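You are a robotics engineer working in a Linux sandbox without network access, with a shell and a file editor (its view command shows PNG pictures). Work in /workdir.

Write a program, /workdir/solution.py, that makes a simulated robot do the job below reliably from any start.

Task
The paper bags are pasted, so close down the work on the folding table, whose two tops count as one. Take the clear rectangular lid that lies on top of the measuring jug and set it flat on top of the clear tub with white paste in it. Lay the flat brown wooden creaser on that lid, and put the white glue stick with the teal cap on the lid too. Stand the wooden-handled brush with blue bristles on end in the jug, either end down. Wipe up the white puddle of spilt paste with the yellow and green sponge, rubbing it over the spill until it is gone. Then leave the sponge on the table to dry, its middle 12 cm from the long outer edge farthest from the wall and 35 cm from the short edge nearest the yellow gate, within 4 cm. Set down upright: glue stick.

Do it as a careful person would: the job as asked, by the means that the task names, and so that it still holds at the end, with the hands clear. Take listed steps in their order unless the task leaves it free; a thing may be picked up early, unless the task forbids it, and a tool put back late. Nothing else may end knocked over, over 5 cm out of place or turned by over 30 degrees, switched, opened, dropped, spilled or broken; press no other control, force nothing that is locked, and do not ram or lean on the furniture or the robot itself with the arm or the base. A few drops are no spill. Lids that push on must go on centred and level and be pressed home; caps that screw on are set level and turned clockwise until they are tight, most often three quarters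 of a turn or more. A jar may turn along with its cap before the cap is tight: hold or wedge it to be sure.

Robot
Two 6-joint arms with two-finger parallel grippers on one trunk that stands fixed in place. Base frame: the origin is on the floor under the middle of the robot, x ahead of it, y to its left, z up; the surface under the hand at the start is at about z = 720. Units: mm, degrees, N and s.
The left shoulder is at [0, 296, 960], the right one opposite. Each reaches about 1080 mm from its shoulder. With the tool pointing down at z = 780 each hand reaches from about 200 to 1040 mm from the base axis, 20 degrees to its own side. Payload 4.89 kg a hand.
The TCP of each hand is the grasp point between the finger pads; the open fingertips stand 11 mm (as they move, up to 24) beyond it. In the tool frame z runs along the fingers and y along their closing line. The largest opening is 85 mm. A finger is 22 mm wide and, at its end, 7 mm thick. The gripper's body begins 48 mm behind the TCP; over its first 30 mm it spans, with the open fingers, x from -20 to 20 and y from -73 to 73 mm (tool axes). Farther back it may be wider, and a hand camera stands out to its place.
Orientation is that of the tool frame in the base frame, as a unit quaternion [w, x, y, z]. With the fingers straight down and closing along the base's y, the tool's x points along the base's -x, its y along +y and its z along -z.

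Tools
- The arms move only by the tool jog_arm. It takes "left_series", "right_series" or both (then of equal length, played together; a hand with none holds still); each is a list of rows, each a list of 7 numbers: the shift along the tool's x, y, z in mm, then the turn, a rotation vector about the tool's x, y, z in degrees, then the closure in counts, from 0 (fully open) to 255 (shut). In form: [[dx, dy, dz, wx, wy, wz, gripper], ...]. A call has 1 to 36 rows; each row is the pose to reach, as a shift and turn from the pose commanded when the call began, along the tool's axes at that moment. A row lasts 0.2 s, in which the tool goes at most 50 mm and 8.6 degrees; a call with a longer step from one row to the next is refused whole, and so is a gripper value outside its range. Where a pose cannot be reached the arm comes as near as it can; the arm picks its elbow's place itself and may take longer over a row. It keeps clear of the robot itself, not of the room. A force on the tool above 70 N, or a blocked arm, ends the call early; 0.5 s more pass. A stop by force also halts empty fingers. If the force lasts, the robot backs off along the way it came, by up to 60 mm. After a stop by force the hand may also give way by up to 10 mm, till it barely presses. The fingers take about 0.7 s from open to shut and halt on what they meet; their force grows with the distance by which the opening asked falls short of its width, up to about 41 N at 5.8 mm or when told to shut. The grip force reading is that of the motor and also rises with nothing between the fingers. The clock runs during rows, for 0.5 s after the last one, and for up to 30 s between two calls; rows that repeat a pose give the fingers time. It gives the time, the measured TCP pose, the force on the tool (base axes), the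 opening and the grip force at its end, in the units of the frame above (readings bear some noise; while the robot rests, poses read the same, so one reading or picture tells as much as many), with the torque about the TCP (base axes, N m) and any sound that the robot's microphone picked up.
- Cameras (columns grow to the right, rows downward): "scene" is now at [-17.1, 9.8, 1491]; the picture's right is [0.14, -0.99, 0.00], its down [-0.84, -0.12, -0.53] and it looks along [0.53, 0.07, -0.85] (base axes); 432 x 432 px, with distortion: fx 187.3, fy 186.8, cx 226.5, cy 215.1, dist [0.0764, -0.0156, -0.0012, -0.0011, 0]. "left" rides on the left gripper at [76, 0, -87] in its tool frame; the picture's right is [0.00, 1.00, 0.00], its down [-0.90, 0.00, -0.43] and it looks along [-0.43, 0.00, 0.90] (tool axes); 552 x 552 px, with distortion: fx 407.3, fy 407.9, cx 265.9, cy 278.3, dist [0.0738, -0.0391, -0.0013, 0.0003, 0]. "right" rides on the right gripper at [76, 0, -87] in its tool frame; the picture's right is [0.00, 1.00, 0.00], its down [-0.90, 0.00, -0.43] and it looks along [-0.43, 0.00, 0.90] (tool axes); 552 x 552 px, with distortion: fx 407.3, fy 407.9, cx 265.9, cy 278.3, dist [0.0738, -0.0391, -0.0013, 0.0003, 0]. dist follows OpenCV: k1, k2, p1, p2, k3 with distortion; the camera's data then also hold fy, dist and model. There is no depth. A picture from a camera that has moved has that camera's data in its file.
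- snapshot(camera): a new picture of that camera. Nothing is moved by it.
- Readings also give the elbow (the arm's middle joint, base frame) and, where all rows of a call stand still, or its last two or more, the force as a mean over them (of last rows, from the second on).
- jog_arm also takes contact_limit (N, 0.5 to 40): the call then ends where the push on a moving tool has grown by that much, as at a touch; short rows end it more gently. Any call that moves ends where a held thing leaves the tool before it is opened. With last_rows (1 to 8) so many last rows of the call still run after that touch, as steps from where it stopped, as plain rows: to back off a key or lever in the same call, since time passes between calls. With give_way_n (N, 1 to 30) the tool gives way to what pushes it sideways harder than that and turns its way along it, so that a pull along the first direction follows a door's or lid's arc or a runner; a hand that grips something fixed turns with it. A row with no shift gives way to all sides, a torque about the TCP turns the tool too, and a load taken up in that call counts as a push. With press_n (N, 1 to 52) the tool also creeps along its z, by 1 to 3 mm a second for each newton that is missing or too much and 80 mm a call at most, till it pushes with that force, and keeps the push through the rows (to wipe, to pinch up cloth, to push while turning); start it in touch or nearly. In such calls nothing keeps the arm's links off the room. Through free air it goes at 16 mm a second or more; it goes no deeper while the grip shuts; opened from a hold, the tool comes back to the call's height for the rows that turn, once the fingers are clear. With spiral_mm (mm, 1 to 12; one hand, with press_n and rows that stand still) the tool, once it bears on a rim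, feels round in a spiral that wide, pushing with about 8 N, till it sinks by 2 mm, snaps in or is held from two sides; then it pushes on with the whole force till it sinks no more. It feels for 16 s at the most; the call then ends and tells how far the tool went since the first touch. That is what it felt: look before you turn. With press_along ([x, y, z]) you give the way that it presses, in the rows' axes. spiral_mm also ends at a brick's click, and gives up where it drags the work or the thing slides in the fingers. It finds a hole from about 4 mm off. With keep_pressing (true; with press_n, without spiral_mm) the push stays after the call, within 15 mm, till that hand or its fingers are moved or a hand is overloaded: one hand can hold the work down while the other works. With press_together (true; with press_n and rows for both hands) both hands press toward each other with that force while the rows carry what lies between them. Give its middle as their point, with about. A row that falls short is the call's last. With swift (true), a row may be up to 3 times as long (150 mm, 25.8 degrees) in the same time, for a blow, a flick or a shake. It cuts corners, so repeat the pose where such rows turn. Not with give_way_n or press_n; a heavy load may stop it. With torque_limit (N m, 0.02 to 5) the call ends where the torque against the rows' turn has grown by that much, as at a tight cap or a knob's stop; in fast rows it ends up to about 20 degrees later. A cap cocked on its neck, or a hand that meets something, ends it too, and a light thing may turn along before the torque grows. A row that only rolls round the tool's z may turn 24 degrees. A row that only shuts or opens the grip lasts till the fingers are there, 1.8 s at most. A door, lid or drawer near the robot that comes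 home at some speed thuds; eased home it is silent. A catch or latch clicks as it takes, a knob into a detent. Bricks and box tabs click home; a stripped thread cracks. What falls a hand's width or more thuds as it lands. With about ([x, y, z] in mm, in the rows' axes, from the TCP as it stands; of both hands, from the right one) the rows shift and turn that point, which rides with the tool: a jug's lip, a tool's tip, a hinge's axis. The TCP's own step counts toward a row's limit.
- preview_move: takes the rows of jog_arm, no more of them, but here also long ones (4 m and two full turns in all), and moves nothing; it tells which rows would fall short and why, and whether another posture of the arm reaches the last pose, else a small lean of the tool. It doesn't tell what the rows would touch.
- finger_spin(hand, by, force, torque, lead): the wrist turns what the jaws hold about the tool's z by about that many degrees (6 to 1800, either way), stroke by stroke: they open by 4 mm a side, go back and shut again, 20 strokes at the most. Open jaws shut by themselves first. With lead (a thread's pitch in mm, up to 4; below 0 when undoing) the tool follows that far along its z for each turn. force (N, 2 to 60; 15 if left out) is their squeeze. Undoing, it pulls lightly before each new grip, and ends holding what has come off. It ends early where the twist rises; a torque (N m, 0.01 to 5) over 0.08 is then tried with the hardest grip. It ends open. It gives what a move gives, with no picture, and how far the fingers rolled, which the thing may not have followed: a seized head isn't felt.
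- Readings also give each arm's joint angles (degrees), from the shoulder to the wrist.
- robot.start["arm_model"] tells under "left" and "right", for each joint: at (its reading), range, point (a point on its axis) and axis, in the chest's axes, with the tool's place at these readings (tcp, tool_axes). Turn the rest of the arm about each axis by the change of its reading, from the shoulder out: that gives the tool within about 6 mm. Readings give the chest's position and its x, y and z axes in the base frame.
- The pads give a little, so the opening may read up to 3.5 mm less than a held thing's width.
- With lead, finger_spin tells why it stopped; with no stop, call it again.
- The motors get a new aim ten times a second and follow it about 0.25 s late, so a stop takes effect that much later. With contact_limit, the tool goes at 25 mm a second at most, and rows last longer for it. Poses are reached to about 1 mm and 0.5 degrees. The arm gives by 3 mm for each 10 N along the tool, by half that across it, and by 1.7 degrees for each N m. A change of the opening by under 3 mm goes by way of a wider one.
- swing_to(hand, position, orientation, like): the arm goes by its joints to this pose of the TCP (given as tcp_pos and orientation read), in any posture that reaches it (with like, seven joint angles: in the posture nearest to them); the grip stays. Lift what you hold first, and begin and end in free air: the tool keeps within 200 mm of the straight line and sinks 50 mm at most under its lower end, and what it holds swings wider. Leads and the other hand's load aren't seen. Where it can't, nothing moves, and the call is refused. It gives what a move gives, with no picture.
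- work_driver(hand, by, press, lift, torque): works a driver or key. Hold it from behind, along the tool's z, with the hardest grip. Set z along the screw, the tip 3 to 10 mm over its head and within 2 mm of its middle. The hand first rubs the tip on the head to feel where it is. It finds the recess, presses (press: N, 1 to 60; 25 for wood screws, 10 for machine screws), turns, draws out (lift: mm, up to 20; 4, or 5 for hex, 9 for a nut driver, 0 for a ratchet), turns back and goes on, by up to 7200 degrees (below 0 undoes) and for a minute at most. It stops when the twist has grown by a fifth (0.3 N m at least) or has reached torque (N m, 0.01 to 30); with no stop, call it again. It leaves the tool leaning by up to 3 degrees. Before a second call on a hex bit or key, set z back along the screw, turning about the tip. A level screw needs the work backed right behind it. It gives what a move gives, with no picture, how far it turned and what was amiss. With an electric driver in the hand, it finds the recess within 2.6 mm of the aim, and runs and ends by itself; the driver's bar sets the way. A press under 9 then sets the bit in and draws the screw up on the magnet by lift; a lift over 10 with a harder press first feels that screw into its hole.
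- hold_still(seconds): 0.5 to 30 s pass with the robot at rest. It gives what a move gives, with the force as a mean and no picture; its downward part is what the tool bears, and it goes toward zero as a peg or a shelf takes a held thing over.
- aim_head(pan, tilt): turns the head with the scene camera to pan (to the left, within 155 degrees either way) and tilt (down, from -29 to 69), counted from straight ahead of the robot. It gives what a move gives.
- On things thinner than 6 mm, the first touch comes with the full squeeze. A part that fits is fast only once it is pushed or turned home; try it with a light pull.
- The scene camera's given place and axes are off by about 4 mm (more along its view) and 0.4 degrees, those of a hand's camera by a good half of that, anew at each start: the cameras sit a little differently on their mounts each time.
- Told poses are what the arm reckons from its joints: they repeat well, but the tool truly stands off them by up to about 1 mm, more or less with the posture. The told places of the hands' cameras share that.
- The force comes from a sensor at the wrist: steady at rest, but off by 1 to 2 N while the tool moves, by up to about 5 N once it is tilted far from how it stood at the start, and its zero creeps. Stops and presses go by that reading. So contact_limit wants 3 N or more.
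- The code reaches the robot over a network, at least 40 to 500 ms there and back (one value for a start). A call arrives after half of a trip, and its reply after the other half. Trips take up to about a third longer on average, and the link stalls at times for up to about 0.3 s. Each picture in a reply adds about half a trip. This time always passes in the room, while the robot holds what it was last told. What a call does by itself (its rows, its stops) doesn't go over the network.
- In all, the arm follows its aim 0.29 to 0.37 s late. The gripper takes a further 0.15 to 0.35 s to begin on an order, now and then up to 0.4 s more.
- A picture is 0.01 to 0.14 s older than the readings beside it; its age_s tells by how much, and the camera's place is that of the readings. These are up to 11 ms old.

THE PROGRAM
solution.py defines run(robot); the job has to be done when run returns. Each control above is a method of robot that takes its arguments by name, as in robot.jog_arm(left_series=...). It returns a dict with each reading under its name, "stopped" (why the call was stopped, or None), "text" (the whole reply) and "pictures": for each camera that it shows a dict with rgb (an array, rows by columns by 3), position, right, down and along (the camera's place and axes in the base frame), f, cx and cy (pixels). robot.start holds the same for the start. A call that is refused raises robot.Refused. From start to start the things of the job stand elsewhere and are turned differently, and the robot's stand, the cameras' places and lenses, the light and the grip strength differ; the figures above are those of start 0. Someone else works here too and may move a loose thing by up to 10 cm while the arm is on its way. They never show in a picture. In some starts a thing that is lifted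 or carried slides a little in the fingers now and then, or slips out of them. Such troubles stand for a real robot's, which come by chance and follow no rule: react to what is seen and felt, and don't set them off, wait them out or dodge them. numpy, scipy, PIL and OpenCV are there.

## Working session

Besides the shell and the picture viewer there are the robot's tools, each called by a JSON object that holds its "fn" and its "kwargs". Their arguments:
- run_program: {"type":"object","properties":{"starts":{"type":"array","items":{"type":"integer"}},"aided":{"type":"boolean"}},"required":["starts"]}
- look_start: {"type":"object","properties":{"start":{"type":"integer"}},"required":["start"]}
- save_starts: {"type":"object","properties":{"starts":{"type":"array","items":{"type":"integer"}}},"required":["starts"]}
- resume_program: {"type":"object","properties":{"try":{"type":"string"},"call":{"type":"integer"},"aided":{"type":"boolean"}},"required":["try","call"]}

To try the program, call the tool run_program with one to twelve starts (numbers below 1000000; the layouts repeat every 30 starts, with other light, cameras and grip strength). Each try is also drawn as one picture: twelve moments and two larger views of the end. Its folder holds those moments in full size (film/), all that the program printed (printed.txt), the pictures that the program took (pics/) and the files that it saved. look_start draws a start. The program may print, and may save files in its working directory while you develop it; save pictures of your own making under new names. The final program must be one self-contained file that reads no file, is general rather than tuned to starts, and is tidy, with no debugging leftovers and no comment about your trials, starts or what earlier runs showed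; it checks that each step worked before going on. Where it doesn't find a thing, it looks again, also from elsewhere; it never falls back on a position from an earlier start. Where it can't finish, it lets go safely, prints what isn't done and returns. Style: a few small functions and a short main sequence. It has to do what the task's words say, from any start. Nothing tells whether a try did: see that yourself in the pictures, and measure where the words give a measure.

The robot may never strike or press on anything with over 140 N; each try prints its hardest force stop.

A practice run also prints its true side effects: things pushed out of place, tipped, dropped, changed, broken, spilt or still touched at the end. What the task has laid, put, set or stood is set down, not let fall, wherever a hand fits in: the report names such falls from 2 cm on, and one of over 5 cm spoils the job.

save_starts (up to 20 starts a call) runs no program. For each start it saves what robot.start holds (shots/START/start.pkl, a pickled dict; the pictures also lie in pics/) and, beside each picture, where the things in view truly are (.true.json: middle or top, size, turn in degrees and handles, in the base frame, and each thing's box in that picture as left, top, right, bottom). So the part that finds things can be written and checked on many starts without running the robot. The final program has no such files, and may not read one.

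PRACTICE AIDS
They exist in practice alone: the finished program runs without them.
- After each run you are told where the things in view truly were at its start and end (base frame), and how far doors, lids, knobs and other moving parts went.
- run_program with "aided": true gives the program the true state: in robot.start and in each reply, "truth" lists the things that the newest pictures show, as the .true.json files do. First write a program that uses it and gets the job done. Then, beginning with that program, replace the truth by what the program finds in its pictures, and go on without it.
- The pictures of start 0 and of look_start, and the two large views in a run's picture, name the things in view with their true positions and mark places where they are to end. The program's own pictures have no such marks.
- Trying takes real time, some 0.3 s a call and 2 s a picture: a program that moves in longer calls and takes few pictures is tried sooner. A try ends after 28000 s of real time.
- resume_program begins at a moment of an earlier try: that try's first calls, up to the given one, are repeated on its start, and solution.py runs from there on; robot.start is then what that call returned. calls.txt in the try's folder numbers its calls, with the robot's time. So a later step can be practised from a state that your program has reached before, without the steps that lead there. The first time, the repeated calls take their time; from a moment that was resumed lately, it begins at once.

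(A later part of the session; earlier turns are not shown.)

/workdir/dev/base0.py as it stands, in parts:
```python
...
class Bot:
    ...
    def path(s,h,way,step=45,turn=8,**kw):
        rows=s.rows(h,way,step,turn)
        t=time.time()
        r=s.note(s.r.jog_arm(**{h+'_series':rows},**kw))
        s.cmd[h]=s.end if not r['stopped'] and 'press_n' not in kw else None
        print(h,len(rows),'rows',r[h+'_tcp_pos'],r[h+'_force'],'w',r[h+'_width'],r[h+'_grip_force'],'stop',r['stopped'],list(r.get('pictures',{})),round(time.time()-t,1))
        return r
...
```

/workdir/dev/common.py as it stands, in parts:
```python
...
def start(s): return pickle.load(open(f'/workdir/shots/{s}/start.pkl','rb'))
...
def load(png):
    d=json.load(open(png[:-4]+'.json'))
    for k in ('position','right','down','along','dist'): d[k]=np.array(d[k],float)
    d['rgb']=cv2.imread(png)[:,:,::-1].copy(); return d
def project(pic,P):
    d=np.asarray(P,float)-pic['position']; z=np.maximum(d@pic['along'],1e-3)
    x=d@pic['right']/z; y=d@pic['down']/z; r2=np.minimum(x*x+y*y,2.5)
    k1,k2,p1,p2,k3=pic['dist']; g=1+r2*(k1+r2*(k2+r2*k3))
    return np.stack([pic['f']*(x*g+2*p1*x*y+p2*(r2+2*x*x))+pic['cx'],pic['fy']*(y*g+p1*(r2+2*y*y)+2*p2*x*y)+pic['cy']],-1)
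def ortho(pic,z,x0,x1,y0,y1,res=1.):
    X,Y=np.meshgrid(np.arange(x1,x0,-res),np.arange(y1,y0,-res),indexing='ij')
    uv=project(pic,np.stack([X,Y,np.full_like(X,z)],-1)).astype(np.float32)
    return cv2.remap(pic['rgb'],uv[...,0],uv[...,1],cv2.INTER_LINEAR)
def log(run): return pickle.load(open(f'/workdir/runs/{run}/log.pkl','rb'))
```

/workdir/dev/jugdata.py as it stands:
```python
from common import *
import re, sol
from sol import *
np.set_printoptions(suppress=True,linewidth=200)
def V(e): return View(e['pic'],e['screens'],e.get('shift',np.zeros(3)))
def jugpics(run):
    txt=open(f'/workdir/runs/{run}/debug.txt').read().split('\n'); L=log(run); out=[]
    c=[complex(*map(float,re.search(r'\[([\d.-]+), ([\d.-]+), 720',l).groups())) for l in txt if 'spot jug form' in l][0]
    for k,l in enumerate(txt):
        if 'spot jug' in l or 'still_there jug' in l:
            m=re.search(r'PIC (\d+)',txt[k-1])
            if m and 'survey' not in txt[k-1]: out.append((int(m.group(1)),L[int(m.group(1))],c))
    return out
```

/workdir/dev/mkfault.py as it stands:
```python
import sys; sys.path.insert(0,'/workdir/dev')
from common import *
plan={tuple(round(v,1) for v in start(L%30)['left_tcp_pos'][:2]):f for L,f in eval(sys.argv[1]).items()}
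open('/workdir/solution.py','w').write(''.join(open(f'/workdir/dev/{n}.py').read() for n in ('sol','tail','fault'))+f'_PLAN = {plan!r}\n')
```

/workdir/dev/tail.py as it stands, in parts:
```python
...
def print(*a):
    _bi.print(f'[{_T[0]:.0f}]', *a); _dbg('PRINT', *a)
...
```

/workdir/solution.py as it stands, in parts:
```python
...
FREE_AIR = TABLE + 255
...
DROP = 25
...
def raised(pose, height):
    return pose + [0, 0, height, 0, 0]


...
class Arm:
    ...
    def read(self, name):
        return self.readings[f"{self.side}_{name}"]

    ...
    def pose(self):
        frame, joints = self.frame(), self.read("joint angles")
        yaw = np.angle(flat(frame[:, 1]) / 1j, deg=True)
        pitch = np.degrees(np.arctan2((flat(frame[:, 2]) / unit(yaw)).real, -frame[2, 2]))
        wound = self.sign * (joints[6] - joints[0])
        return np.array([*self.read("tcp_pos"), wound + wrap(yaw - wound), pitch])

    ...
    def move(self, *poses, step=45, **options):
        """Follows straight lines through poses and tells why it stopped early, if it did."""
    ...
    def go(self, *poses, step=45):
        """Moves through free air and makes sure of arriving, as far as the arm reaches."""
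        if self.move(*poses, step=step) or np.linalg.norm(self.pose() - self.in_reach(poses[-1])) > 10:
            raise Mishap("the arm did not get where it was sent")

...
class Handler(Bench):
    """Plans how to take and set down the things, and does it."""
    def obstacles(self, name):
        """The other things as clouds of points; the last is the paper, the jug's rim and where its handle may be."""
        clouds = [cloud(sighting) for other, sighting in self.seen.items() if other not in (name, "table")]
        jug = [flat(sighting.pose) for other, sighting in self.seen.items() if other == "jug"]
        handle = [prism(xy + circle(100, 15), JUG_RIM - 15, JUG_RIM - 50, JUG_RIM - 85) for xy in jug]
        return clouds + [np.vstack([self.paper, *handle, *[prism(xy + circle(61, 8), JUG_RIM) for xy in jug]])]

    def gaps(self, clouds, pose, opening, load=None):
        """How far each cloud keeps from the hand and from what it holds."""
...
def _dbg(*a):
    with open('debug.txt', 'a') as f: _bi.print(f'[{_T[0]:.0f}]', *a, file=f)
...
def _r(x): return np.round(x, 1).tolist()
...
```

{"fn": "run_program", "kwargs": {"starts": [32,62,39,41,42,43,44,46,47,49]}}

```text
start 32: the program ran to its end; ended at 340 s after 123 calls; force stops 0; side effects: none; picture: runs/019_start32/film.png
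truly, at the start (base frame, mm): tub lid middle [660.0, -298.0, 868.0], turned 8.0 degrees; paste tub middle [750.0, 9.0, 747.0], turned 88.0 degrees; wooden creaser middle [714.0, 167.0, 724.0], turned 129.0 degrees; glue stick middle [839.0, 253.0, 768.0], turned -165.0 degrees; paste brush middle [458.0, -41.0, 726.0], turned -94.0 degrees; measuring jug middle [674.0, -296.0, 792.0], turned 8.0 degrees; sponge middle [587.0, 64.0, 736.0]; folding table top [861.0, 150.0, 720.0], turned -90.0 degrees
truly, at the end (base frame, mm): tub lid middle [749.0, 10.0, 777.0], turned 88.0 degrees; paste tub middle [750.0, 9.0, 747.0], turned 88.0 degrees; wooden creaser middle [755.0, 35.0, 781.0], turned 109.0 degrees; glue stick middle [723.0, -43.0, 825.0], turned -168.0 degrees; paste brush middle [694.0, -298.0, 822.0], turned -180.0 degrees; measuring jug middle [674.0, -296.0, 792.0], turned 8.0 degrees; sponge middle [552.0, -97.0, 736.0]; folding table top [861.0, 150.0, 720.0], turned -90.0 degrees

start 62: the program ran to its end; ended at 291 s after 123 calls; force stops 0; side effects: none; picture: runs/019_start62/film.png
truly, at the start (base frame, mm): tub lid middle [660.0, -298.0, 868.0], turned 8.0 degrees; paste tub middle [750.0, 9.0, 747.0], turned 88.0 degrees; wooden creaser middle [714.0, 167.0, 724.0], turned 129.0 degrees; glue stick middle [839.0, 253.0, 768.0], turned -165.0 degrees; paste brush middle [458.0, -41.0, 726.0], turned -94.0 degrees; measuring jug middle [674.0, -296.0, 792.0], turned 8.0 degrees; sponge middle [587.0, 64.0, 736.0]; folding table top [861.0, 150.0, 720.0], turned -90.0 degrees
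truly, at the end (base frame, mm): tub lid middle [749.0, 10.0, 777.0], turned 88.0 degrees; paste tub middle [750.0, 9.0, 747.0], turned 88.0 degrees; wooden creaser middle [752.0, 34.0, 781.0], turned 110.0 degrees; glue stick middle [721.0, -44.0, 825.0], turned 133.0 degrees; paste brush middle [695.0, -296.0, 823.0], turned 180.0 degrees; measuring jug middle [674.0, -296.0, 792.0], turned 8.0 degrees; sponge middle [555.0, -100.0, 736.0]; folding table top [861.0, 150.0, 720.0], turned -90.0 degrees

start 39: the program ran to its end; ended at 316 s after 116 calls; force stops 0; side effects: none; picture: runs/019_start39/film.png
truly, at the start (base frame, mm): tub lid middle [610.0, -305.0, 868.0], turned 102.0 degrees; paste tub middle [623.0, -9.0, 747.0], turned 46.0 degrees; wooden creaser middle [610.0, 227.0, 724.0], turned -124.0 degrees; glue stick middle [805.0, 292.0, 768.0], turned 79.0 degrees; paste brush middle [443.0, -344.0, 726.0], turned 78.0 degrees; measuring jug middle [607.0, -291.0, 792.0], turned 102.0 degrees; sponge middle [451.0, -150.0, 736.0]; folding table top [761.0, 100.0, 720.0], turned -90.0 degrees
truly, at the end (base frame, mm): tub lid middle [622.0, -7.0, 777.0], turned 46.0 degrees; paste tub middle [623.0, -9.0, 747.0], turned 46.0 degrees; wooden creaser middle [637.0, 15.0, 781.0], turned -82.0 degrees; glue stick middle [568.0, -32.0, 825.0], turned -13.0 degrees; paste brush middle [650.0, -306.0, 825.0], turned 179.0 degrees; measuring jug middle [607.0, -291.0, 792.0], turned 102.0 degrees; sponge middle [452.0, -154.0, 736.0]; folding table top [761.0, 100.0, 720.0], turned -90.0 degrees

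start 41: the program ran to its end; ended at 315 s after 116 calls; force stops 0; side effects: none; picture: runs/019_start41/film.png
truly, at the start (base frame, mm): tub lid middle [581.0, -322.0, 868.0], turned -122.0 degrees; paste tub middle [721.0, 52.0, 747.0], turned -89.0 degrees; wooden creaser middle [580.0, 259.0, 724.0], turned -131.0 degrees; glue stick middle [684.0, 211.0, 768.0], turned -155.0 degrees; paste brush middle [542.0, -37.0, 726.0], turned 43.0 degrees; measuring jug middle [573.0, -335.0, 792.0], turned -122.0 degrees; sponge middle [367.0, -23.0, 736.0]; folding table top [761.0, 100.0, 720.0], turned -90.0 degrees
truly, at the end (base frame, mm): tub lid middle [721.0, 53.0, 777.0], turned -89.0 degrees; paste tub middle [721.0, 52.0, 747.0], turned -89.0 degrees; wooden creaser middle [721.0, 27.0, 781.0], turned -66.0 degrees; glue stick middle [695.0, 109.0, 825.0], turned -94.0 degrees; paste brush middle [615.0, -321.0, 822.0], turned 179.0 degrees; measuring jug middle [573.0, -334.0, 792.0], turned -122.0 degrees; sponge middle [456.0, -150.0, 736.0]; folding table top [761.0, 100.0, 720.0], turned -90.0 degrees

start 42: the program ran to its end; ended at 320 s after 119 calls; force stops 0; side effects: none; picture: runs/019_start42/film.png
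truly, at the start (base frame, mm): tub lid middle [641.0, -220.0, 868.0], turned -92.0 degrees; paste tub middle [753.0, 47.0, 747.0], turned 122.0 degrees; wooden creaser middle [658.0, 258.0, 724.0], turned -18.0 degrees; glue stick middle [812.0, 231.0, 768.0], turned -68.0 degrees; paste brush middle [503.0, -307.0, 726.0], turned 76.0 degrees; measuring jug middle [640.0, -235.0, 792.0], turned -92.0 degrees; sponge middle [435.0, 115.0, 736.0]; folding table top [811.0, 200.0, 720.0], turned -90.0 degrees
truly, at the end (base frame, mm): tub lid middle [754.0, 49.0, 777.0], turned -58.0 degrees; paste tub middle [753.0, 47.0, 747.0], turned 122.0 degrees; wooden creaser middle [738.0, 68.0, 781.0], turned -34.0 degrees; glue stick middle [802.0, 12.0, 825.0], turned -96.0 degrees; paste brush middle [675.0, -220.0, 822.0], turned -180.0 degrees; measuring jug middle [640.0, -235.0, 792.0], turned -92.0 degrees; sponge middle [509.0, -56.0, 736.0]; folding table top [811.0, 200.0, 720.0], turned -90.0 degrees

start 43: the program ran to its end; ended at 361 s after 136 calls; force stops 0; side effects: none; picture: runs/019_start43/film.png
truly, at the start (base frame, mm): tub lid middle [617.0, -299.0, 868.0], turned -90.0 degrees; paste tub middle [720.0, 10.0, 747.0], turned -90.0 degrees; wooden creaser middle [644.0, 385.0, 724.0], turned 171.0 degrees; glue stick middle [941.0, 427.0, 768.0], turned -24.0 degrees; paste brush middle [466.0, -149.0, 726.0], turned 54.0 degrees; measuring jug middle [617.0, -314.0, 792.0], turned -90.0 degrees; sponge middle [584.0, 17.0, 736.0]; folding table top [811.0, 150.0, 720.0], turned -90.0 degrees
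truly, at the end (base frame, mm): tub lid middle [720.0, 10.0, 777.0], turned -90.0 degrees; paste tub middle [720.0, 10.0, 747.0], turned -90.0 degrees; wooden creaser middle [723.0, 32.0, 781.0], turned 143.0 degrees; glue stick middle [695.0, -49.0, 825.0], turned -23.0 degrees; paste brush middle [657.0, -297.0, 825.0], turned 180.0 degrees; measuring jug middle [617.0, -314.0, 792.0], turned -90.0 degrees; sponge middle [503.0, -101.0, 736.0]; folding table top [811.0, 150.0, 720.0], turned -90.0 degrees
[205] Trying again: the fingers missed the brush

start 44: the program ran to its end; ended at 339 s after 126 calls; force stops 0; side effects: none; picture: runs/019_start44/film.png
truly, at the start (base frame, mm): tub lid middle [676.0, -425.0, 868.0], turned 91.0 degrees; paste tub middle [735.0, -57.0, 747.0], turned -132.0 degrees; wooden creaser middle [622.0, 304.0, 724.0], turned 124.0 degrees; glue stick middle [866.0, 318.0, 768.0], turned 72.0 degrees; paste brush middle [514.0, -236.0, 726.0], turned 48.0 degrees; measuring jug middle [676.0, -411.0, 792.0], turned 91.0 degrees; sponge middle [489.0, -30.0, 736.0]; folding table top [861.0, 100.0, 720.0], turned -90.0 degrees
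truly, at the end (base frame, mm): tub lid middle [733.0, -58.0, 777.0], turned 48.0 degrees; paste tub middle [735.0, -57.0, 747.0], turned -132.0 degrees; wooden creaser middle [755.0, -39.0, 781.0], turned 130.0 degrees; glue stick middle [676.0, -80.0, 825.0], turned -60.0 degrees; paste brush middle [710.0, -432.0, 823.0], turned 166.0 degrees; measuring jug middle [676.0, -411.0, 792.0], turned 91.0 degrees; sponge middle [554.0, -148.0, 736.0]; folding table top [861.0, 100.0, 720.0], turned -90.0 degrees

start 46: the program ran to its end; ended at 279 s after 116 calls; force stops 0; side effects: none; picture: runs/019_start46/film.png
truly, at the start (base frame, mm): tub lid middle [692.0, -332.0, 868.0], turned 176.0 degrees; paste tub middle [793.0, 40.0, 747.0], turned -158.0 degrees; wooden creaser middle [625.0, 392.0, 724.0], turned -77.0 degrees; glue stick middle [863.0, 259.0, 768.0], turned -88.0 degrees; paste brush middle [472.0, -8.0, 726.0], turned 92.0 degrees; measuring jug middle [677.0, -331.0, 792.0], turned 176.0 degrees; sponge middle [578.0, 19.0, 736.0]; folding table top [861.0, 150.0, 720.0], turned -90.0 degrees
truly, at the end (base frame, mm): tub lid middle [792.0, 42.0, 777.0], turned -157.0 degrees; paste tub middle [793.0, 40.0, 747.0], turned -158.0 degrees; wooden creaser middle [767.0, 35.0, 781.0], turned -73.0 degrees; glue stick middle [832.0, 87.0, 825.0], turned -96.0 degrees; paste brush middle [729.0, -340.0, 821.0], turned 167.0 degrees; measuring jug middle [677.0, -331.0, 792.0], turned 176.0 degrees; sponge middle [558.0, -102.0, 736.0]; folding table top [861.0, 150.0, 720.0], turned -90.0 degrees

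start 47: the program ran to its end; ended at 328 s after 118 calls; force stops 0; side effects: none; picture: runs/019_start47/film.png
truly, at the start (base frame, mm): tub lid middle [528.0, -370.0, 868.0], turned -165.0 degrees; paste tub middle [767.0, -9.0, 747.0], turned -103.0 degrees; wooden creaser middle [877.0, 228.0, 724.0], turned -80.0 degrees; glue stick middle [961.0, 261.0, 768.0], turned -85.0 degrees; paste brush middle [463.0, -174.0, 726.0], turned -95.0 degrees; measuring jug middle [514.0, -374.0, 792.0], turned -165.0 degrees; sponge middle [518.0, 40.0, 736.0]; folding table top [811.0, 100.0, 720.0], turned -90.0 degrees
truly, at the end (base frame, mm): tub lid middle [765.0, -9.0, 777.0], turned -103.0 degrees; paste tub middle [767.0, -9.0, 747.0], turned -103.0 degrees; wooden creaser middle [777.0, 15.0, 781.0], turned 163.0 degrees; glue stick middle [729.0, -54.0, 825.0], turned -98.0 degrees; paste brush middle [560.0, -387.0, 823.0], turned 150.0 degrees; measuring jug middle [514.0, -374.0, 792.0], turned -165.0 degrees; sponge middle [504.0, -151.0, 736.0]; folding table top [811.0, 100.0, 720.0], turned -90.0 degrees

start 49: the program ran to its end; ended at 295 s after 116 calls; force stops 0; side effects: none; picture: runs/019_start49/film.png
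truly, at the start (base frame, mm): tub lid middle [651.0, -345.0, 868.0], turned -99.0 degrees; paste tub middle [647.0, 17.0, 747.0], turned 90.0 degrees; wooden creaser middle [582.0, 336.0, 724.0], turned 7.0 degrees; glue stick middle [961.0, 264.0, 768.0], turned -71.0 degrees; paste brush middle [414.0, -67.0, 726.0], turned -77.0 degrees; measuring jug middle [649.0, -360.0, 792.0], turned -99.0 degrees; sponge middle [581.0, -139.0, 736.0]; folding table top [811.0, 100.0, 720.0], turned -90.0 degrees
truly, at the end (base frame, mm): tub lid middle [645.0, 17.0, 777.0], turned -89.0 degrees; paste tub middle [647.0, 17.0, 747.0], turned 90.0 degrees; wooden creaser middle [642.0, 45.0, 781.0], turned -66.0 degrees; glue stick middle [648.0, -21.0, 825.0], turned -161.0 degrees; paste brush middle [687.0, -346.0, 823.0], turned 179.0 degrees; measuring jug middle [649.0, -360.0, 792.0], turned -99.0 degrees; sponge middle [508.0, -149.0, 736.0]; folding table top [811.0, 100.0, 720.0], turned -90.0 degrees
```

```bash
cd /workdir; cp dev/sol.py dev/sol_v5.py; cd dev; cat stains.py; python stains.py $(cd ../runs; ls -d 019_*); grep -H "find_stains \[" ../runs/019_*/debug.txt | cut -c9-120
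```

```text
from jugdata import *
import sys
rows=[]
for run in sys.argv[1:]:
    L=log(run); txt=open(f'../runs/{run}/debug.txt').read(); c=flat(np.array(truth(int(run.split("start")[1])%30)["folding table"]["top"]))-282+56j
    es=[e for e in L if 'find_stains' in e['tag']]
    sv=min([e for e in L[:6] if 'survey' in e['tag']],key=lambda e:abs(flat(np.array(e['pic']['position']))-c))
    ims=[]
    for e in [sv]+(es[:1]+es[-1:] if es else [sv,sv]):
        p=dict(e['pic']); 
        for k in ('position','right','down','along','dist'): p[k]=np.array(p[k],float)
        im=ortho(p,720,c.real-140,c.real+140,c.imag-140,c.imag+140,1.25)[:,:,::-1].copy(); cv2.putText(im,run[4:]+' '+e['tag'][:5],(3,14),0,0.45,(0,255,255),1); ims.append(im)
    rows.append(np.vstack(ims))
n=6 if len(rows)>8 else len(rows)
while len(rows)%n: rows.append(np.zeros_like(rows[0]))
cv2.imwrite('a.png',np.vstack([np.hstack(rows[i:i+n]) for i in range(0,len(rows),n)]))
019_start32/debug.txt:[259] find_stains [(5379, (581+212j))]
019_start32/debug.txt:[320] find_stains []
019_start39/debug.txt:[237] find_stains [(1812, (485+153j))]
019_start39/debug.txt:[297] find_stains []
019_start41/debug.txt:[239] find_stains [(5385, (479+160j))]
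019_start41/debug.txt:[296] find_stains []
019_start42/debug.txt:[239] find_stains [(5564, (527+254j))]
019_start42/debug.txt:[298] find_stains []
019_start43/debug.txt:[286] find_stains [(5480, (529+205j))]
019_start43/debug.txt:[342] find_stains []
019_start44/debug.txt:[261] find_stains [(5408, (580+161j))]
019_start44/debug.txt:[318] find_stains []
019_start46/debug.txt:[208] find_stains [(5432, (579+211j))]
019_start46/debug.txt:[261] find_stains []
019_start47/debug.txt:[253] find_stains [(4379, (529+166j))]
019_start47/debug.txt:[308] find_stains []
019_start49/debug.txt:[220] find_stains [(5461, (530+157j))]
019_start49/debug.txt:[277] find_stains []
019_start62/debug.txt:[219] find_stains [(5417, (577+210j))]
019_start62/debug.txt:[273] find_stains []
```

View /workdir/dev/a.png

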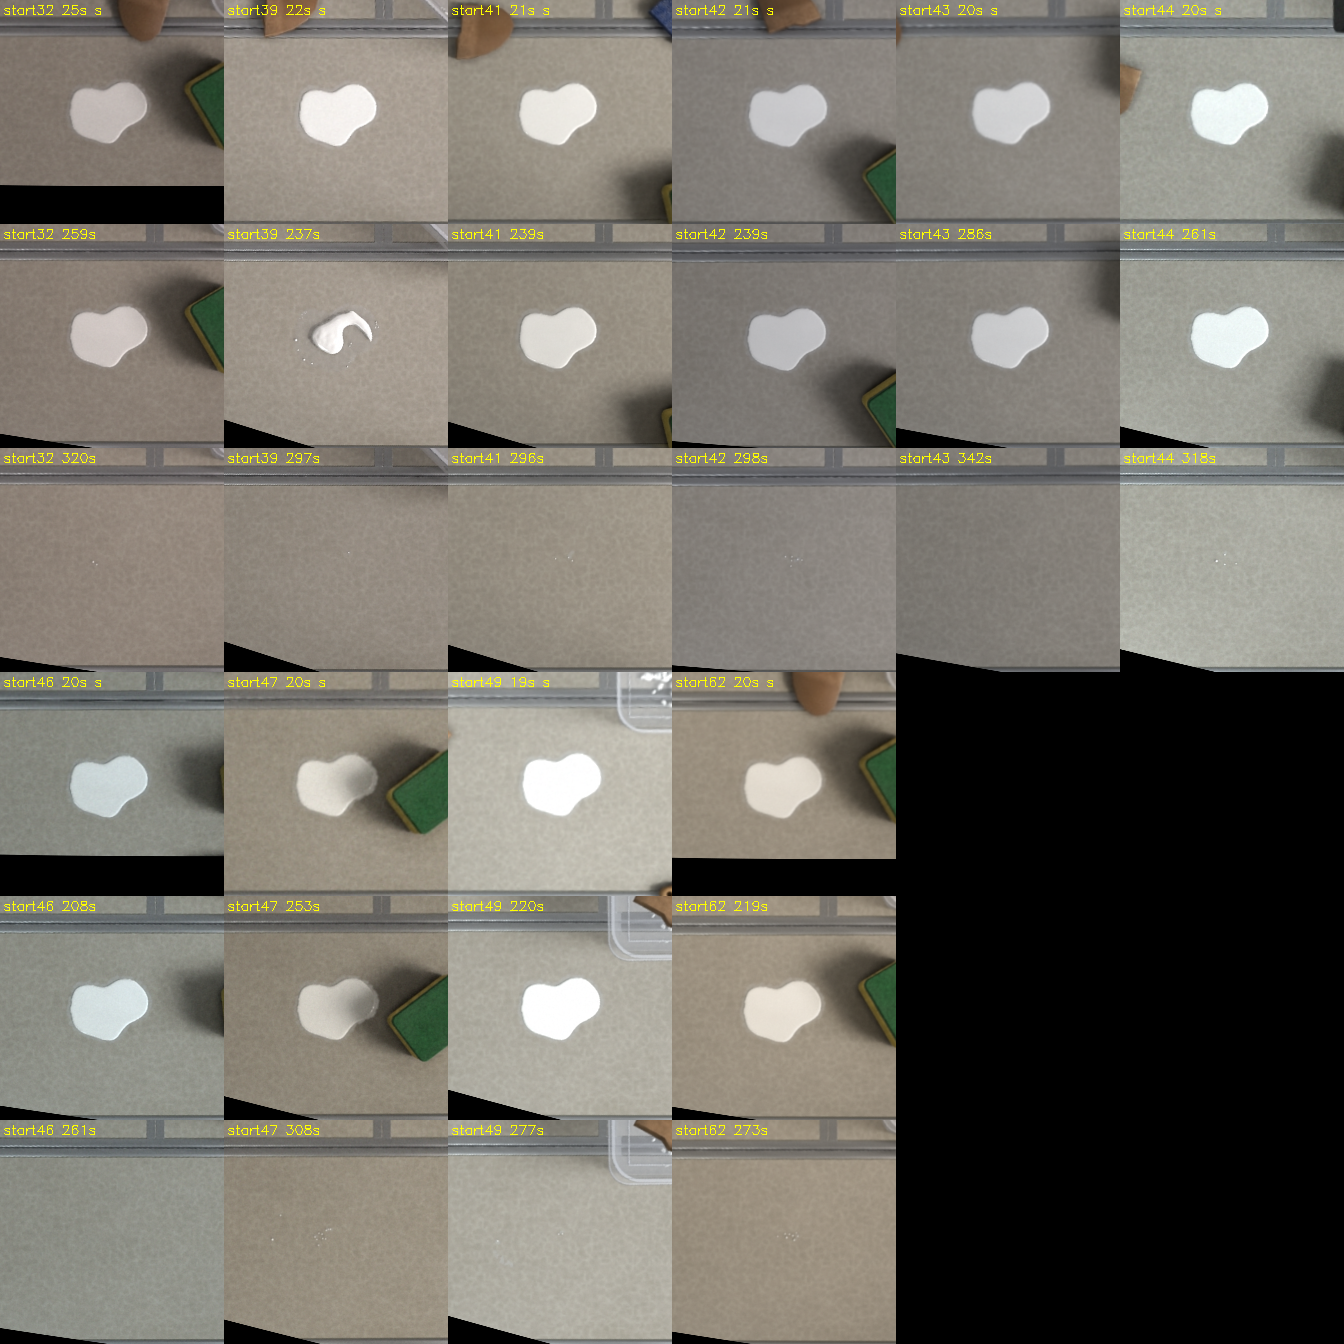

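View /workdir/runs/019_start62/film.png

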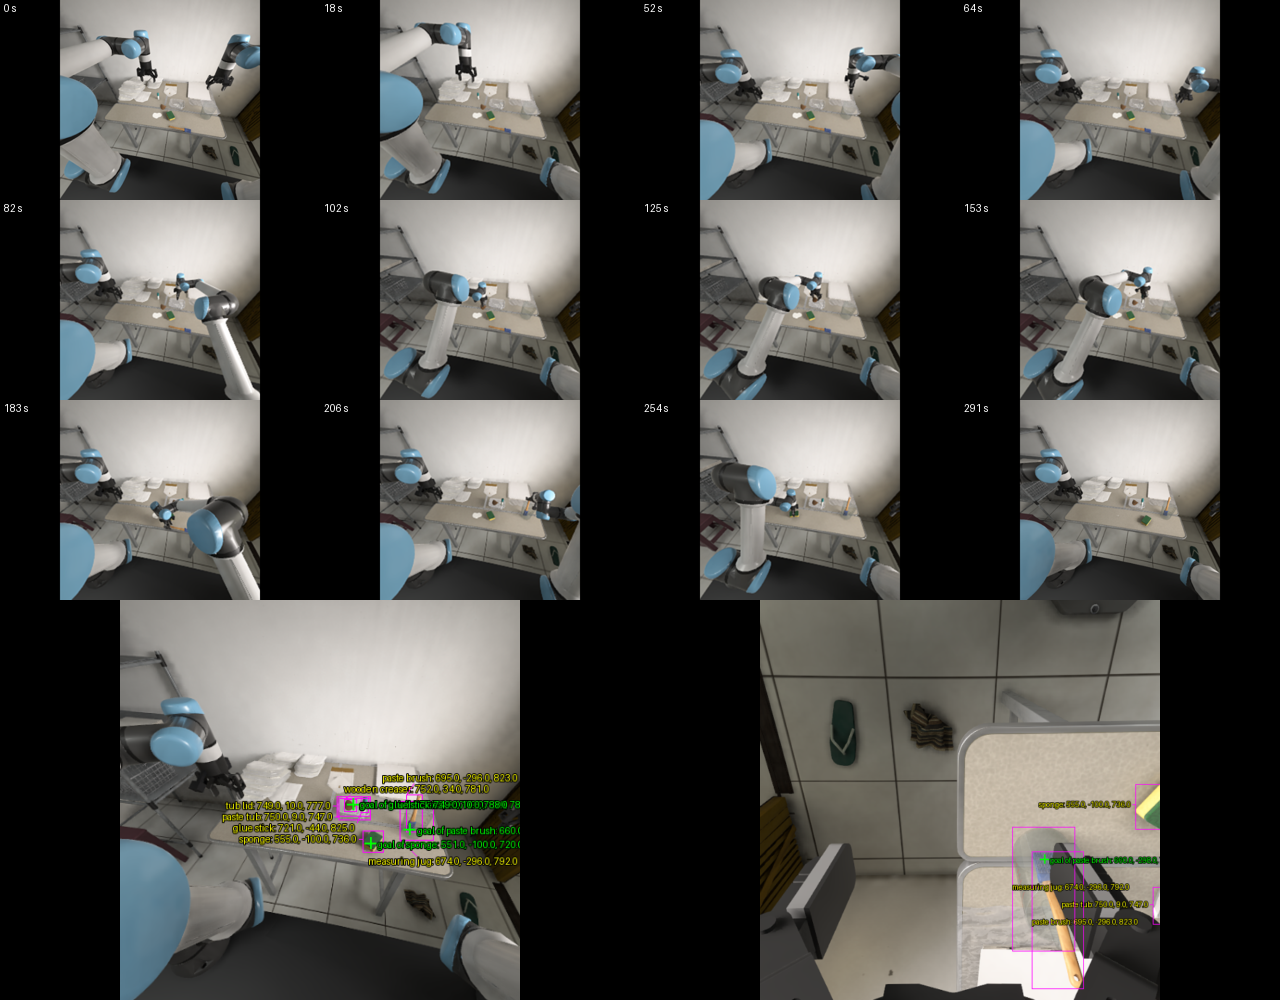

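```bash
cd /workdir/dev && cut -c1-150 ../runs/019_start39/debug.txt | sed -n 55,150p; cat > t31.py <<'E'
from jugdata import *
import sys
L=log(sys.argv[1]); c=complex(sys.argv[2]); ims=[]
for i,e in enumerate(L):
    p=dict(e['pic'])
    for k in ('position','right','down','along','dist'): p[k]=np.array(p[k],float)
    uv=project(p,[c.real,c.imag,720])
    if (uv>10).all() and (uv<542).all():
        im=ortho(p,720,c.real-140,c.real+140,c.imag-140,c.imag+140,1.25)[:,:,::-1].copy(); cv2.putText(im,f"{i} "+e['tag'][:22],(3,14),0,0.45,(0,255,255),1); ims.append(im)
while len(ims)%6: ims.append(np.zeros_like(ims[0]))
cv2.imwrite('a.png',np.vstack([np.hstack(ims[i:i+6]) for i in range(0,len(ims),6)]))
E
python t31.py 019_start39 480+156j
```

```text
[95]     #36 r 3 rows  -> [669.1, -54.9, 850.6, 45.8, 0.0] F [-0.1, 0.1, -0.8] w 25.9 0.0  
[98]     #37 r 9 rows  -> [672.0, 14.3, 977.9, 25.0, -13.2] F [-0.3, 0.5, 0.0] w 85.3 0.0  
[98]   PIC 13 #38 find/close_up/look
[98] spot tub form0 score 2.04 [621.9, -9.4, 720.0, 46.1, 0.0]
[98] spot lid form0 score 1.77 [620.6, -7.6, 773.0, 45.9, 0.0]
[98]   PIC 14 #39 find/close_up/look
[98] spot tub form0 score 2.05 [621.9, -9.3, 720.0, 46.1, 0.0]
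[98] spot lid form0 score 1.77 [620.7, -7.6, 773.0, 45.9, 0.0]
[98] spot creaser NONE
[104]     #40 r 16 rows  -> [420.5, -460.4, 1078.2, 0.0, 0.1] F [0.1, 0.5, 0.2] w 85.3 0.1  
[108]     #41 l 11 rows  -> [660.8, 213.4, 978.0, -6.6, -13.0] F [0.4, 0.0, -0.3] w 85.3 0.0  
[108]   PIC 15 #42 find/close_up/look
[108] spot creaser form0 score 3.40 [607.9, 221.7, 720.0, 270.0, 0.0]
[108] plan_grip creaser left cost 1307 [606.9, 236.7, 737.7, -90.0, 0.0] gaps [107.  97.  inf 114.  inf  inf  35.] w67
[115]     #43 l 19 rows  -> [607.0, 237.4, 788.3, -90.1, 0.2] F [-0.3, 0.0, 1.1] w 85.3 0.0  
[115]   PIC 16 #44 put/pick/approach
[115] still_there creaser True [(1.48, 2.6)]
[120]     #45 l 11 rows {'contact_limit': 4} -> [607.1, 237.2, 731.1, -90.2, -0.3] F [-0.3, -0.4, 2.2] w 85.3 0.3 stopped in row 10 (left hand): the f
[120] feel_down -0.2
[121]     #46 l 2 rows  -> [606.9, 237.1, 737.6, -90.1, -0.4] F [0.4, -0.1, 0.1] w 85.3 0.0  
[124]     #47 l 2 rows  -> [606.7, 237.1, 738.0, -90.2, -0.2] F [-0.4, -0.2, 2.6] w 65.9 38.0  
[128]     #48 l 16 rows  -> [628.2, 21.2, 838.4, -44.2, 0.1] F [0.1, -0.5, -0.5] w 65.9 37.6  
[128]   PIC 17 #49 put/lower/approach
[128] still_there lid True [(1.97, 3.1), (1.89, 10.7)]
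[133]     #50 l 15 rows {'contact_limit': 4} -> [628.7, 21.3, 794.1, -44.2, 0.1] F [0.3, -0.6, 2.1] w 65.9 37.7 stopped in row 9 (left hand): the forc
[133] feel_down -0.1
[134]     #51 l 2 rows  -> [628.7, 21.3, 794.3, -44.2, 0.1] F [0.7, 0.0, 0.7] w 85.3 0.1  
[136]     #52 l 3 rows  -> [628.4, 21.8, 843.9, -44.2, 0.1] F [0.0, -0.5, -0.3] w 85.3 0.0  
[139]     #53 l 8 rows  -> [671.3, -33.5, 978.0, -26.4, -13.2] F [0.5, 0.0, -0.6] w 85.3 0.0  
[139]   PIC 18 #54 find/close_up/look
[139] spot tub form0 score 2.05 [621.0, -10.5, 720.0, 45.8, 0.0]
[139] spot lid form0 score 1.81 [619.9, -8.9, 773.0, 45.8, 0.0]
[139] spot creaser form0 score 4.69 [637.1, 10.3, 776.5, 312.0, 0.0]
[139]   PIC 19 #55 find/close_up/look
[139] spot tub form0 score 2.05 [621.0, -10.5, 720.0, 45.7, 0.0]
[139] spot lid form0 score 1.78 [620.0, -8.9, 773.0, 45.8, 0.0]
[139] spot glue stick NONE
[144]     #56 l 12 rows  -> [828.0, 289.3, 1012.5, 0.5, -6.8] F [-0.1, -0.7, 0.2] w 85.3 0.0  
[144]   PIC 20 #57 find/close_up/look
[144] spot glue stick form0 score 3.72 [804.4, 289.9, 720.0, 0.0, 0.0]
[144] plan_grip glue stick left cost 1283 [804.4, 289.9, 802.7, 90.0, 0.0] gaps [120. 119.  inf  inf  inf  inf  21.] w25
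[152]     #58 l 17 rows  -> [804.2, 289.8, 852.5, 90.2, 0.2] F [-0.1, 0.0, 0.5] w 55.1 0.1  
[152]   PIC 21 #59 put/pick/approach
[152] still_there glue stick True [(2.3, 3.5)]
[156]     #60 l 7 rows {'contact_limit': 4} -> [804.4, 290.1, 803.2, 89.7, -0.2] F [0.0, -0.1, 0.3] w 55.1 0.1  
[156] feel_down None
[158]     #61 l 2 rows  -> [804.4, 290.1, 803.3, 89.7, -0.2] F [-0.2, -0.2, 0.5] w 24.8 37.7  
[164]     #62 l 23 rows  -> [564.6, -30.2, 903.5, -14.1, -0.2] F [0.5, 0.0, 0.0] w 24.8 38.1  
[164]   PIC 22 #63 put/lower/approach
[164] still_there lid True [(1.96, 1.9)]
[168]     #64 l 15 rows {'contact_limit': 4} -> [565.0, -30.8, 859.4, -14.1, 0.4] F [-0.3, -0.8, 0.9] w 24.3 37.6 stopped in row 9 (left hand): the fo
[168] feel_down 0.2
[170]     #65 l 2 rows  -> [565.0, -30.8, 859.5, -14.0, 0.4] F [-0.3, -0.5, -0.1] w 55.1 0.0  
[172]     #66 l 3 rows  -> [565.1, -30.9, 909.6, -14.0, 0.2] F [-0.1, 0.0, 0.3] w 55.1 0.0  
[174]     #67 l 7 rows  -> [668.9, -34.6, 978.0, -27.0, -12.8] F [0.8, 0.0, -0.6] w 85.3 0.1  
[174]   PIC 23 #68 find/close_up/look
[174] spot tub form0 score 1.73 [620.7, -10.5, 720.0, 45.7, 0.0]
[174] spot lid form0 score 1.71 [619.4, -9.1, 773.0, 45.7, 0.0]
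[174] spot glue stick form0 score 3.32 [564.1, -34.0, 776.5, 0.0, 0.0]
[180]     #69 l 16 rows  -> [418.8, 458.3, 1080.7, 0.2, -0.3] F [0.4, -0.1, 0.2] w 85.3 0.0  
[182]     #70 r 10 rows  -> [663.0, -308.5, 1052.7, -1.8, -13.1] F [-0.3, 0.7, -0.3] w 85.3 0.1  
[182]   PIC 24 #71 find/close_up/look
[182] spot jug form0 score 2.12 [609.5, -304.9, 720.0, -0.2, 0.0]
[186]     #72 r 8 rows  -> [490.8, -357.9, 978.0, -10.0, -13.1] F [-0.3, 0.9, 0.4] w 85.3 0.1  
[186]   PIC 25 #73 find/close_up/look
[186] spot brush form0 score 4.18 [441.9, -345.0, 720.0, 258.0, 0.0]
[186] plan_grip brush right cost 963 [423.6, -431.1, 747.3, -102.0, -30.0] gaps [ inf  inf  72.  inf  inf 173.  48.] w17
[192]     #74 r 19 rows  -> [423.6, -431.0, 797.5, -102.1, -29.9] F [-0.6, -1.4, 0.8] w 44.3 0.0  
[192]   PIC 26 #75 stand_brush/pick/approach
[192] still_there brush True [(4.22, 0.9)]
[197]     #76 r 11 rows {'contact_limit': 4} -> [424.0, -431.7, 744.7, -102.0, -30.1] F [0.2, -1.6, 1.2] w 44.3 0.0 stopped in row 10 (right hand): th
[197] feel_down -0.3
[198]     #77 r 2 rows  -> [424.2, -431.4, 746.8, -102.1, -29.9] F [-0.6, -1.3, 0.3] w 44.3 0.0  
[200]     #78 r 2 rows  -> [424.3, -431.4, 746.8, -102.0, -29.9] F [-0.9, -1.5, 0.4] w 17.6 38.1  
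[206]     #79 r 24 rows  -> [701.9, -304.6, 922.4, -0.1, -30.1] F [-0.1, 0.6, 0.2] w 17.6 37.8  
[206]   PIC 27 #80 stand_brush/lower/approach
[206] still_there jug True [(2.4, 0.7)]
[211]     #81 r 19 rows  -> [587.1, -305.0, 1079.5, -0.3, 60.1] F [1.5, -0.9, -0.2] w 17.6 38.0  
[220]     #82 r 18 rows {'contact_limit': 4} -> [588.0, -304.9, 912.6, -0.3, 60.0] F [1.2, -1.0, 0.8] w 17.6 37.9 stopped in row 14 (right hand): the 
[220] feel_down -2.4
[223]     #83 r 8 rows  -> [648.5, -305.7, 914.3, -0.3, 42.5] F [1.3, -0.8, 8.4] w 17.6 37.8  
[225]     #84 r 2 rows  -> [648.5, -305.9, 914.4, -0.2, 42.5] F [0.2, -0.7, -0.5] w 44.3 0.0  
[227]     #85 r 4 rows  -> [614.6, -305.2, 947.7, -0.4, 42.1] F [0.9, -1.3, -0.4] w 44.3 0.0  
[230]     #86 r 11 rows  -> [664.3, -305.6, 1053.5, -1.6, -13.1] F [-0.6, 0.5, -0.5] w 85.3 0.0  
[230]   PIC 28 #87 find/close_up/look
[230] spot jug form0 score 1.46 [608.9, -305.0, 720.0, 0.3, 0.0]
[230] spot brush NONE
[234]     #88 r 10 rows  -> [419.3, -460.0, 1078.4, 0.0, 0.2] F [0.0, 0.2, -0.4] w 85.3 0.0  
[237]     #89 l 11 rows  -> [529.1, 138.6, 977.0, -16.8, -12.9] F [0.9, 0.0, -0.4] w 85.3 0.1  
[237]   PIC 29 #90 g/find_stains/look
[237] find_stains [(1812, (485+153j))]
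[240]     #91 l 10 rows  -> [445.0, -152.9, 992.6, -44.9, -1.2] F [-0.2, -0.2, 0.0] w 85.3 0.0  
[240]   PIC 30 #92 find/close_up/look
[240] spot sponge form0 score 5.77 [448.1, -150.7, 720.0, 2.0, 0.0]
[240] plan_grip sponge left cost 171 [448.1, -150.7, 754.2, 2.0, 0.0] gaps [ 59.  52.  68. 107.  63. 108.  44.] w48
[244]     #93 l 13 rows  -> [448.9, -151.1, 804.1, 1.9, 0.3] F [-0.7, -0.3, 0.9] w 85.3 0.0  
```

View /workdir/dev/a.png

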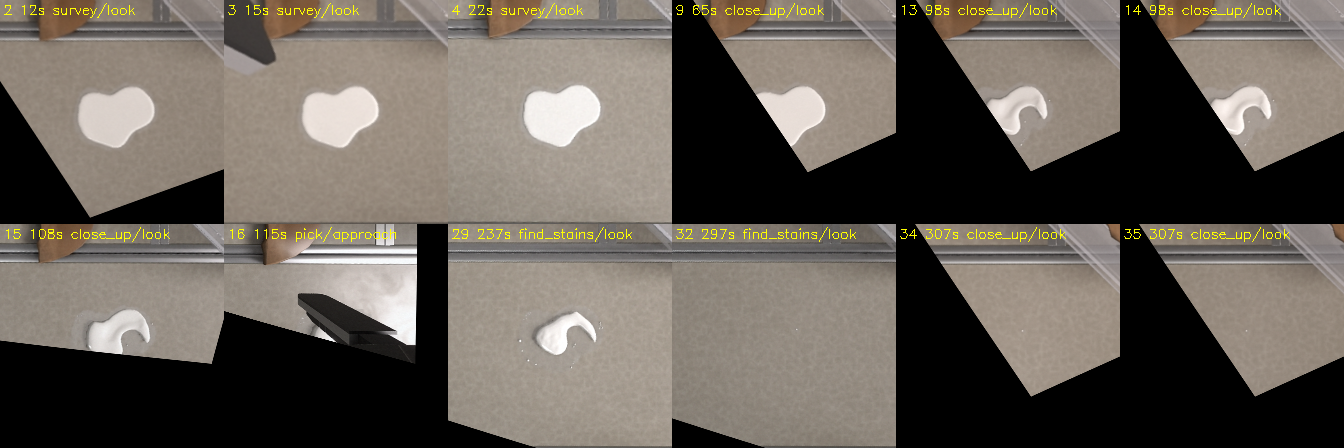

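```bash
cd /workdir && for f in $(grep -l "held thing left" runs/01[0-69]_*/debug.txt runs/018_start31/debug.txt); do echo == $f; grep -B2 -A1 "held thing left" $f | cut -c1-130 | head -12; done; python - <<'E'
import sys; sys.path.insert(0,'dev')
from common import *
import collections
k=collections.defaultdict(list)
for s in range(30): k[tuple(np.round(start(s)['left_tcp_pos'][:2]))].append(s)
print(list(k.values()))
E
```

```text
== runs/010_start0/debug.txt
[130] feel_down None
[132]     #56 l 2 rows  -> [852.3, 257.3, 803.6, -30.0, 0.0] F [-0.5, -0.2, 0.4] w 24.7 41.0  
[135]     #57 l 20 rows  -> [755.4, 184.5, 901.4, -27.1, 0.0] F [0.5, 1.1, -1.5] w 0.0 33.1 stopped in row 13 (left hand): the hel
[135] PRINT Trying again: it slipped out of the fingers
== runs/011_start1/debug.txt
[44]     #19 r 2 rows  -> [482.3, -303.1, 891.8, 85.5, 0.3] F [0.1, 0.0, -0.1] w 26.0 0.0  
[45]     #20 r 2 rows  -> [482.4, -303.1, 892.2, 85.5, 0.3] F [0.0, 0.3, -0.1] w 2.3 29.4  
[51]     #21 r 25 rows  -> [674.2, 155.7, 843.6, 83.5, -0.2] F [-0.2, 0.3, -0.1] w 0.0 27.2 stopped in row 25 (right hand): the he
[51] PRINT Trying again: the lid slipped out of the fingers
--
[247]     #115 r 2 rows  -> [597.6, -11.4, 746.8, 38.0, -30.1] F [0.3, 0.4, -1.8] w 44.4 0.0  
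[248]     #116 r 2 rows  -> [597.6, -11.3, 746.8, 38.0, -30.1] F [0.4, 0.4, -1.0] w 17.7 34.5  
[252]     #117 r 21 rows  -> [627.3, -217.7, 922.7, 11.1, -29.9] F [1.0, -0.5, -1.4] w 0.0 28.2 stopped in row 18 (right hand): th
[252] PRINT Trying again: the brush slipped out of the fingers
--
[270]     #129 r 2 rows  -> [642.0, -103.3, 746.9, 24.1, -29.9] F [0.5, 0.2, -1.9] w 44.9 0.0  
[272]     #130 r 2 rows  -> [642.1, -103.3, 746.8, 24.1, -29.9] F [0.9, 0.3, -1.9] w 17.7 34.2  
== runs/011_start2/debug.txt
[102]     #46 l 2 rows  -> [697.5, 156.9, 737.7, 74.2, -0.2] F [0.2, -0.6, -0.1] w 85.1 0.0  
[104]     #47 l 2 rows  -> [697.8, 156.9, 738.3, 74.2, -0.1] F [0.3, -0.1, 2.3] w 67.1 34.7  
[105]     #48 l 19 rows  -> [697.5, 156.2, 753.2, 74.2, 0.2] F [0.6, -0.6, 1.2] w 15.2 1.0 stopped in row 4 (left hand): the held 
[105] PRINT Trying again: the arm did not get where it was sent
== runs/011_start7/debug.txt
[194] spot jug NONE
[194] PRINT Trying again: the jug was not found
[199]     #99 r 22 rows  -> [483.1, -61.3, 836.4, 92.0, -26.2] F [-0.1, 0.7, -0.5] w 0.0 17.9 stopped in row 19 (right hand): the 
[199] PRINT Trying again: the brush slipped out of the fingers
== runs/013_start8/debug.txt
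[195]     #88 r 2 rows  -> [460.4, -171.8, 746.9, 131.9, -29.9] F [1.2, -0.3, -0.5] w 44.2 0.1  
[197]     #89 r 2 rows  -> [460.4, -171.7, 747.1, 131.9, -29.9] F [0.6, -0.3, -0.1] w 17.6 27.8  
[199]     #90 r 24 rows  -> [460.2, -171.9, 907.1, 132.1, -29.9] F [1.2, -0.5, 0.1] w 0.0 22.2 stopped in row 10 (right hand): the
[199] PRINT Trying again: the brush slipped out of the fingers
== runs/018_start31/debug.txt
[130]     #46 l 2 rows  -> [660.7, 386.5, 737.3, 38.1, -0.3] F [0.1, 0.3, -0.7] w 85.0 0.1  
[133]     #47 l 2 rows  -> [660.7, 386.6, 738.1, 38.1, 0.0] F [0.0, 0.4, 2.4] w 66.7 26.3  
[135]     #48 l 16 rows  -> [660.4, 387.3, 756.7, 38.1, -0.0] F [-0.3, 0.5, -0.4] w 15.6 0.2 stopped in row 4 (left hand): the hel
[135] PRINT Trying again: the creaser slipped out of the fingers
--
[235]     #89 r 2 rows  -> [597.8, -9.1, 746.3, 38.0, -30.3] F [0.0, 0.3, -0.3] w 44.5 0.1  
[237]     #90 r 2 rows  -> [597.9, -9.0, 746.3, 38.0, -30.3] F [0.2, 0.8, 0.5] w 17.6 26.5  
[240]     #91 r 22 rows  -> [597.9, -10.2, 888.3, 37.9, -30.0] F [0.1, 0.8, 0.4] w 0.0 21.8 stopped in row 9 (right hand): the hel
[240] PRINT Trying again: the brush slipped out of the fingers
[[0], [1], [2], [3], [4], [5], [6], [7], [8], [9], [10], [11], [12], [13], [14], [15], [16], [17], [18], [19], [20], [21], [22], [23], [24], [25], [26], [27], [28], [29]]
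```

```bash
cd /workdir && cat > dev/fault.py <<'E'

# ---- practice only: let a carried thing fall, to try the recovery ----
_FAULT = {}
_carry = Handler.carry
def _drop(arm, onward):
    del _FAULT[arm.load.name]; _dbg('INJECTED DROP', arm.load.name, _r(arm.pose()))
    arm.opening = min(85, arm.read('width') + (22 if arm.load.name != 'sponge' else 40)); arm.move(onward, step=28); arm.move(arm.pose())
def _carry2(self, arm, pose):
    f = _FAULT.get(arm.load.name)
    if f is not None:
        here, clouds = arm.pose(), self.obstacles(arm.load.name)
        if f > 1.5:
            _carry(self, arm, pose); _drop(arm, arm.pose())
        else:
            way = np.linspace(here, pose, 14)
            for height in np.arange(max(here[2] + 20, pose[2]), FREE_AIR + 150, 15):
                way[:, 2] = height
                if all(self.gaps(clouds, p, arm.load.form.width, arm.load).min() > 15 for p in way): break
            d = way[-1] - way[0]; g = min(1, f + 60 / np.linalg.norm(d[:3]))
            arm.go(raised(here, 4), raised(here, 15), way[0], way[0] + f * d, step=28); _drop(arm, way[0] + g * d)
    _carry(self, arm, pose)
Handler.carry = _carry2
_run2 = run
def run(robot):
    t = np.array(robot.start['left_tcp_pos'][:2])
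    key = min(_PLAN, key=lambda k: np.linalg.norm(t - k))
    _FAULT.update(_PLAN[key]); print('fault', _FAULT)
    _run2(robot)
E
python dev/mkfault.py "{0:{'glue stick':0.3,'brush':0.5},1:{'lid':0.5,'glue stick':0.1},3:{'glue stick':0.5,'sponge':0.5},5:{'lid':0.05,'brush':0.8},7:{'lid':0.7,'creaser':0.6},8:{'glue stick':0.7,'brush':0.3},10:{'lid':0.3,'glue stick':0.4},13:{'brush':2,'creaser':0.4},15:{'lid':0.85,'brush':0.65},16:{'glue stick':0.2},20:{'lid':0.6,'glue stick':0.85},22:{'creaser':0.75,'glue stick':0.55}}" && python -c "import solution"
```

```text
(no output)
```

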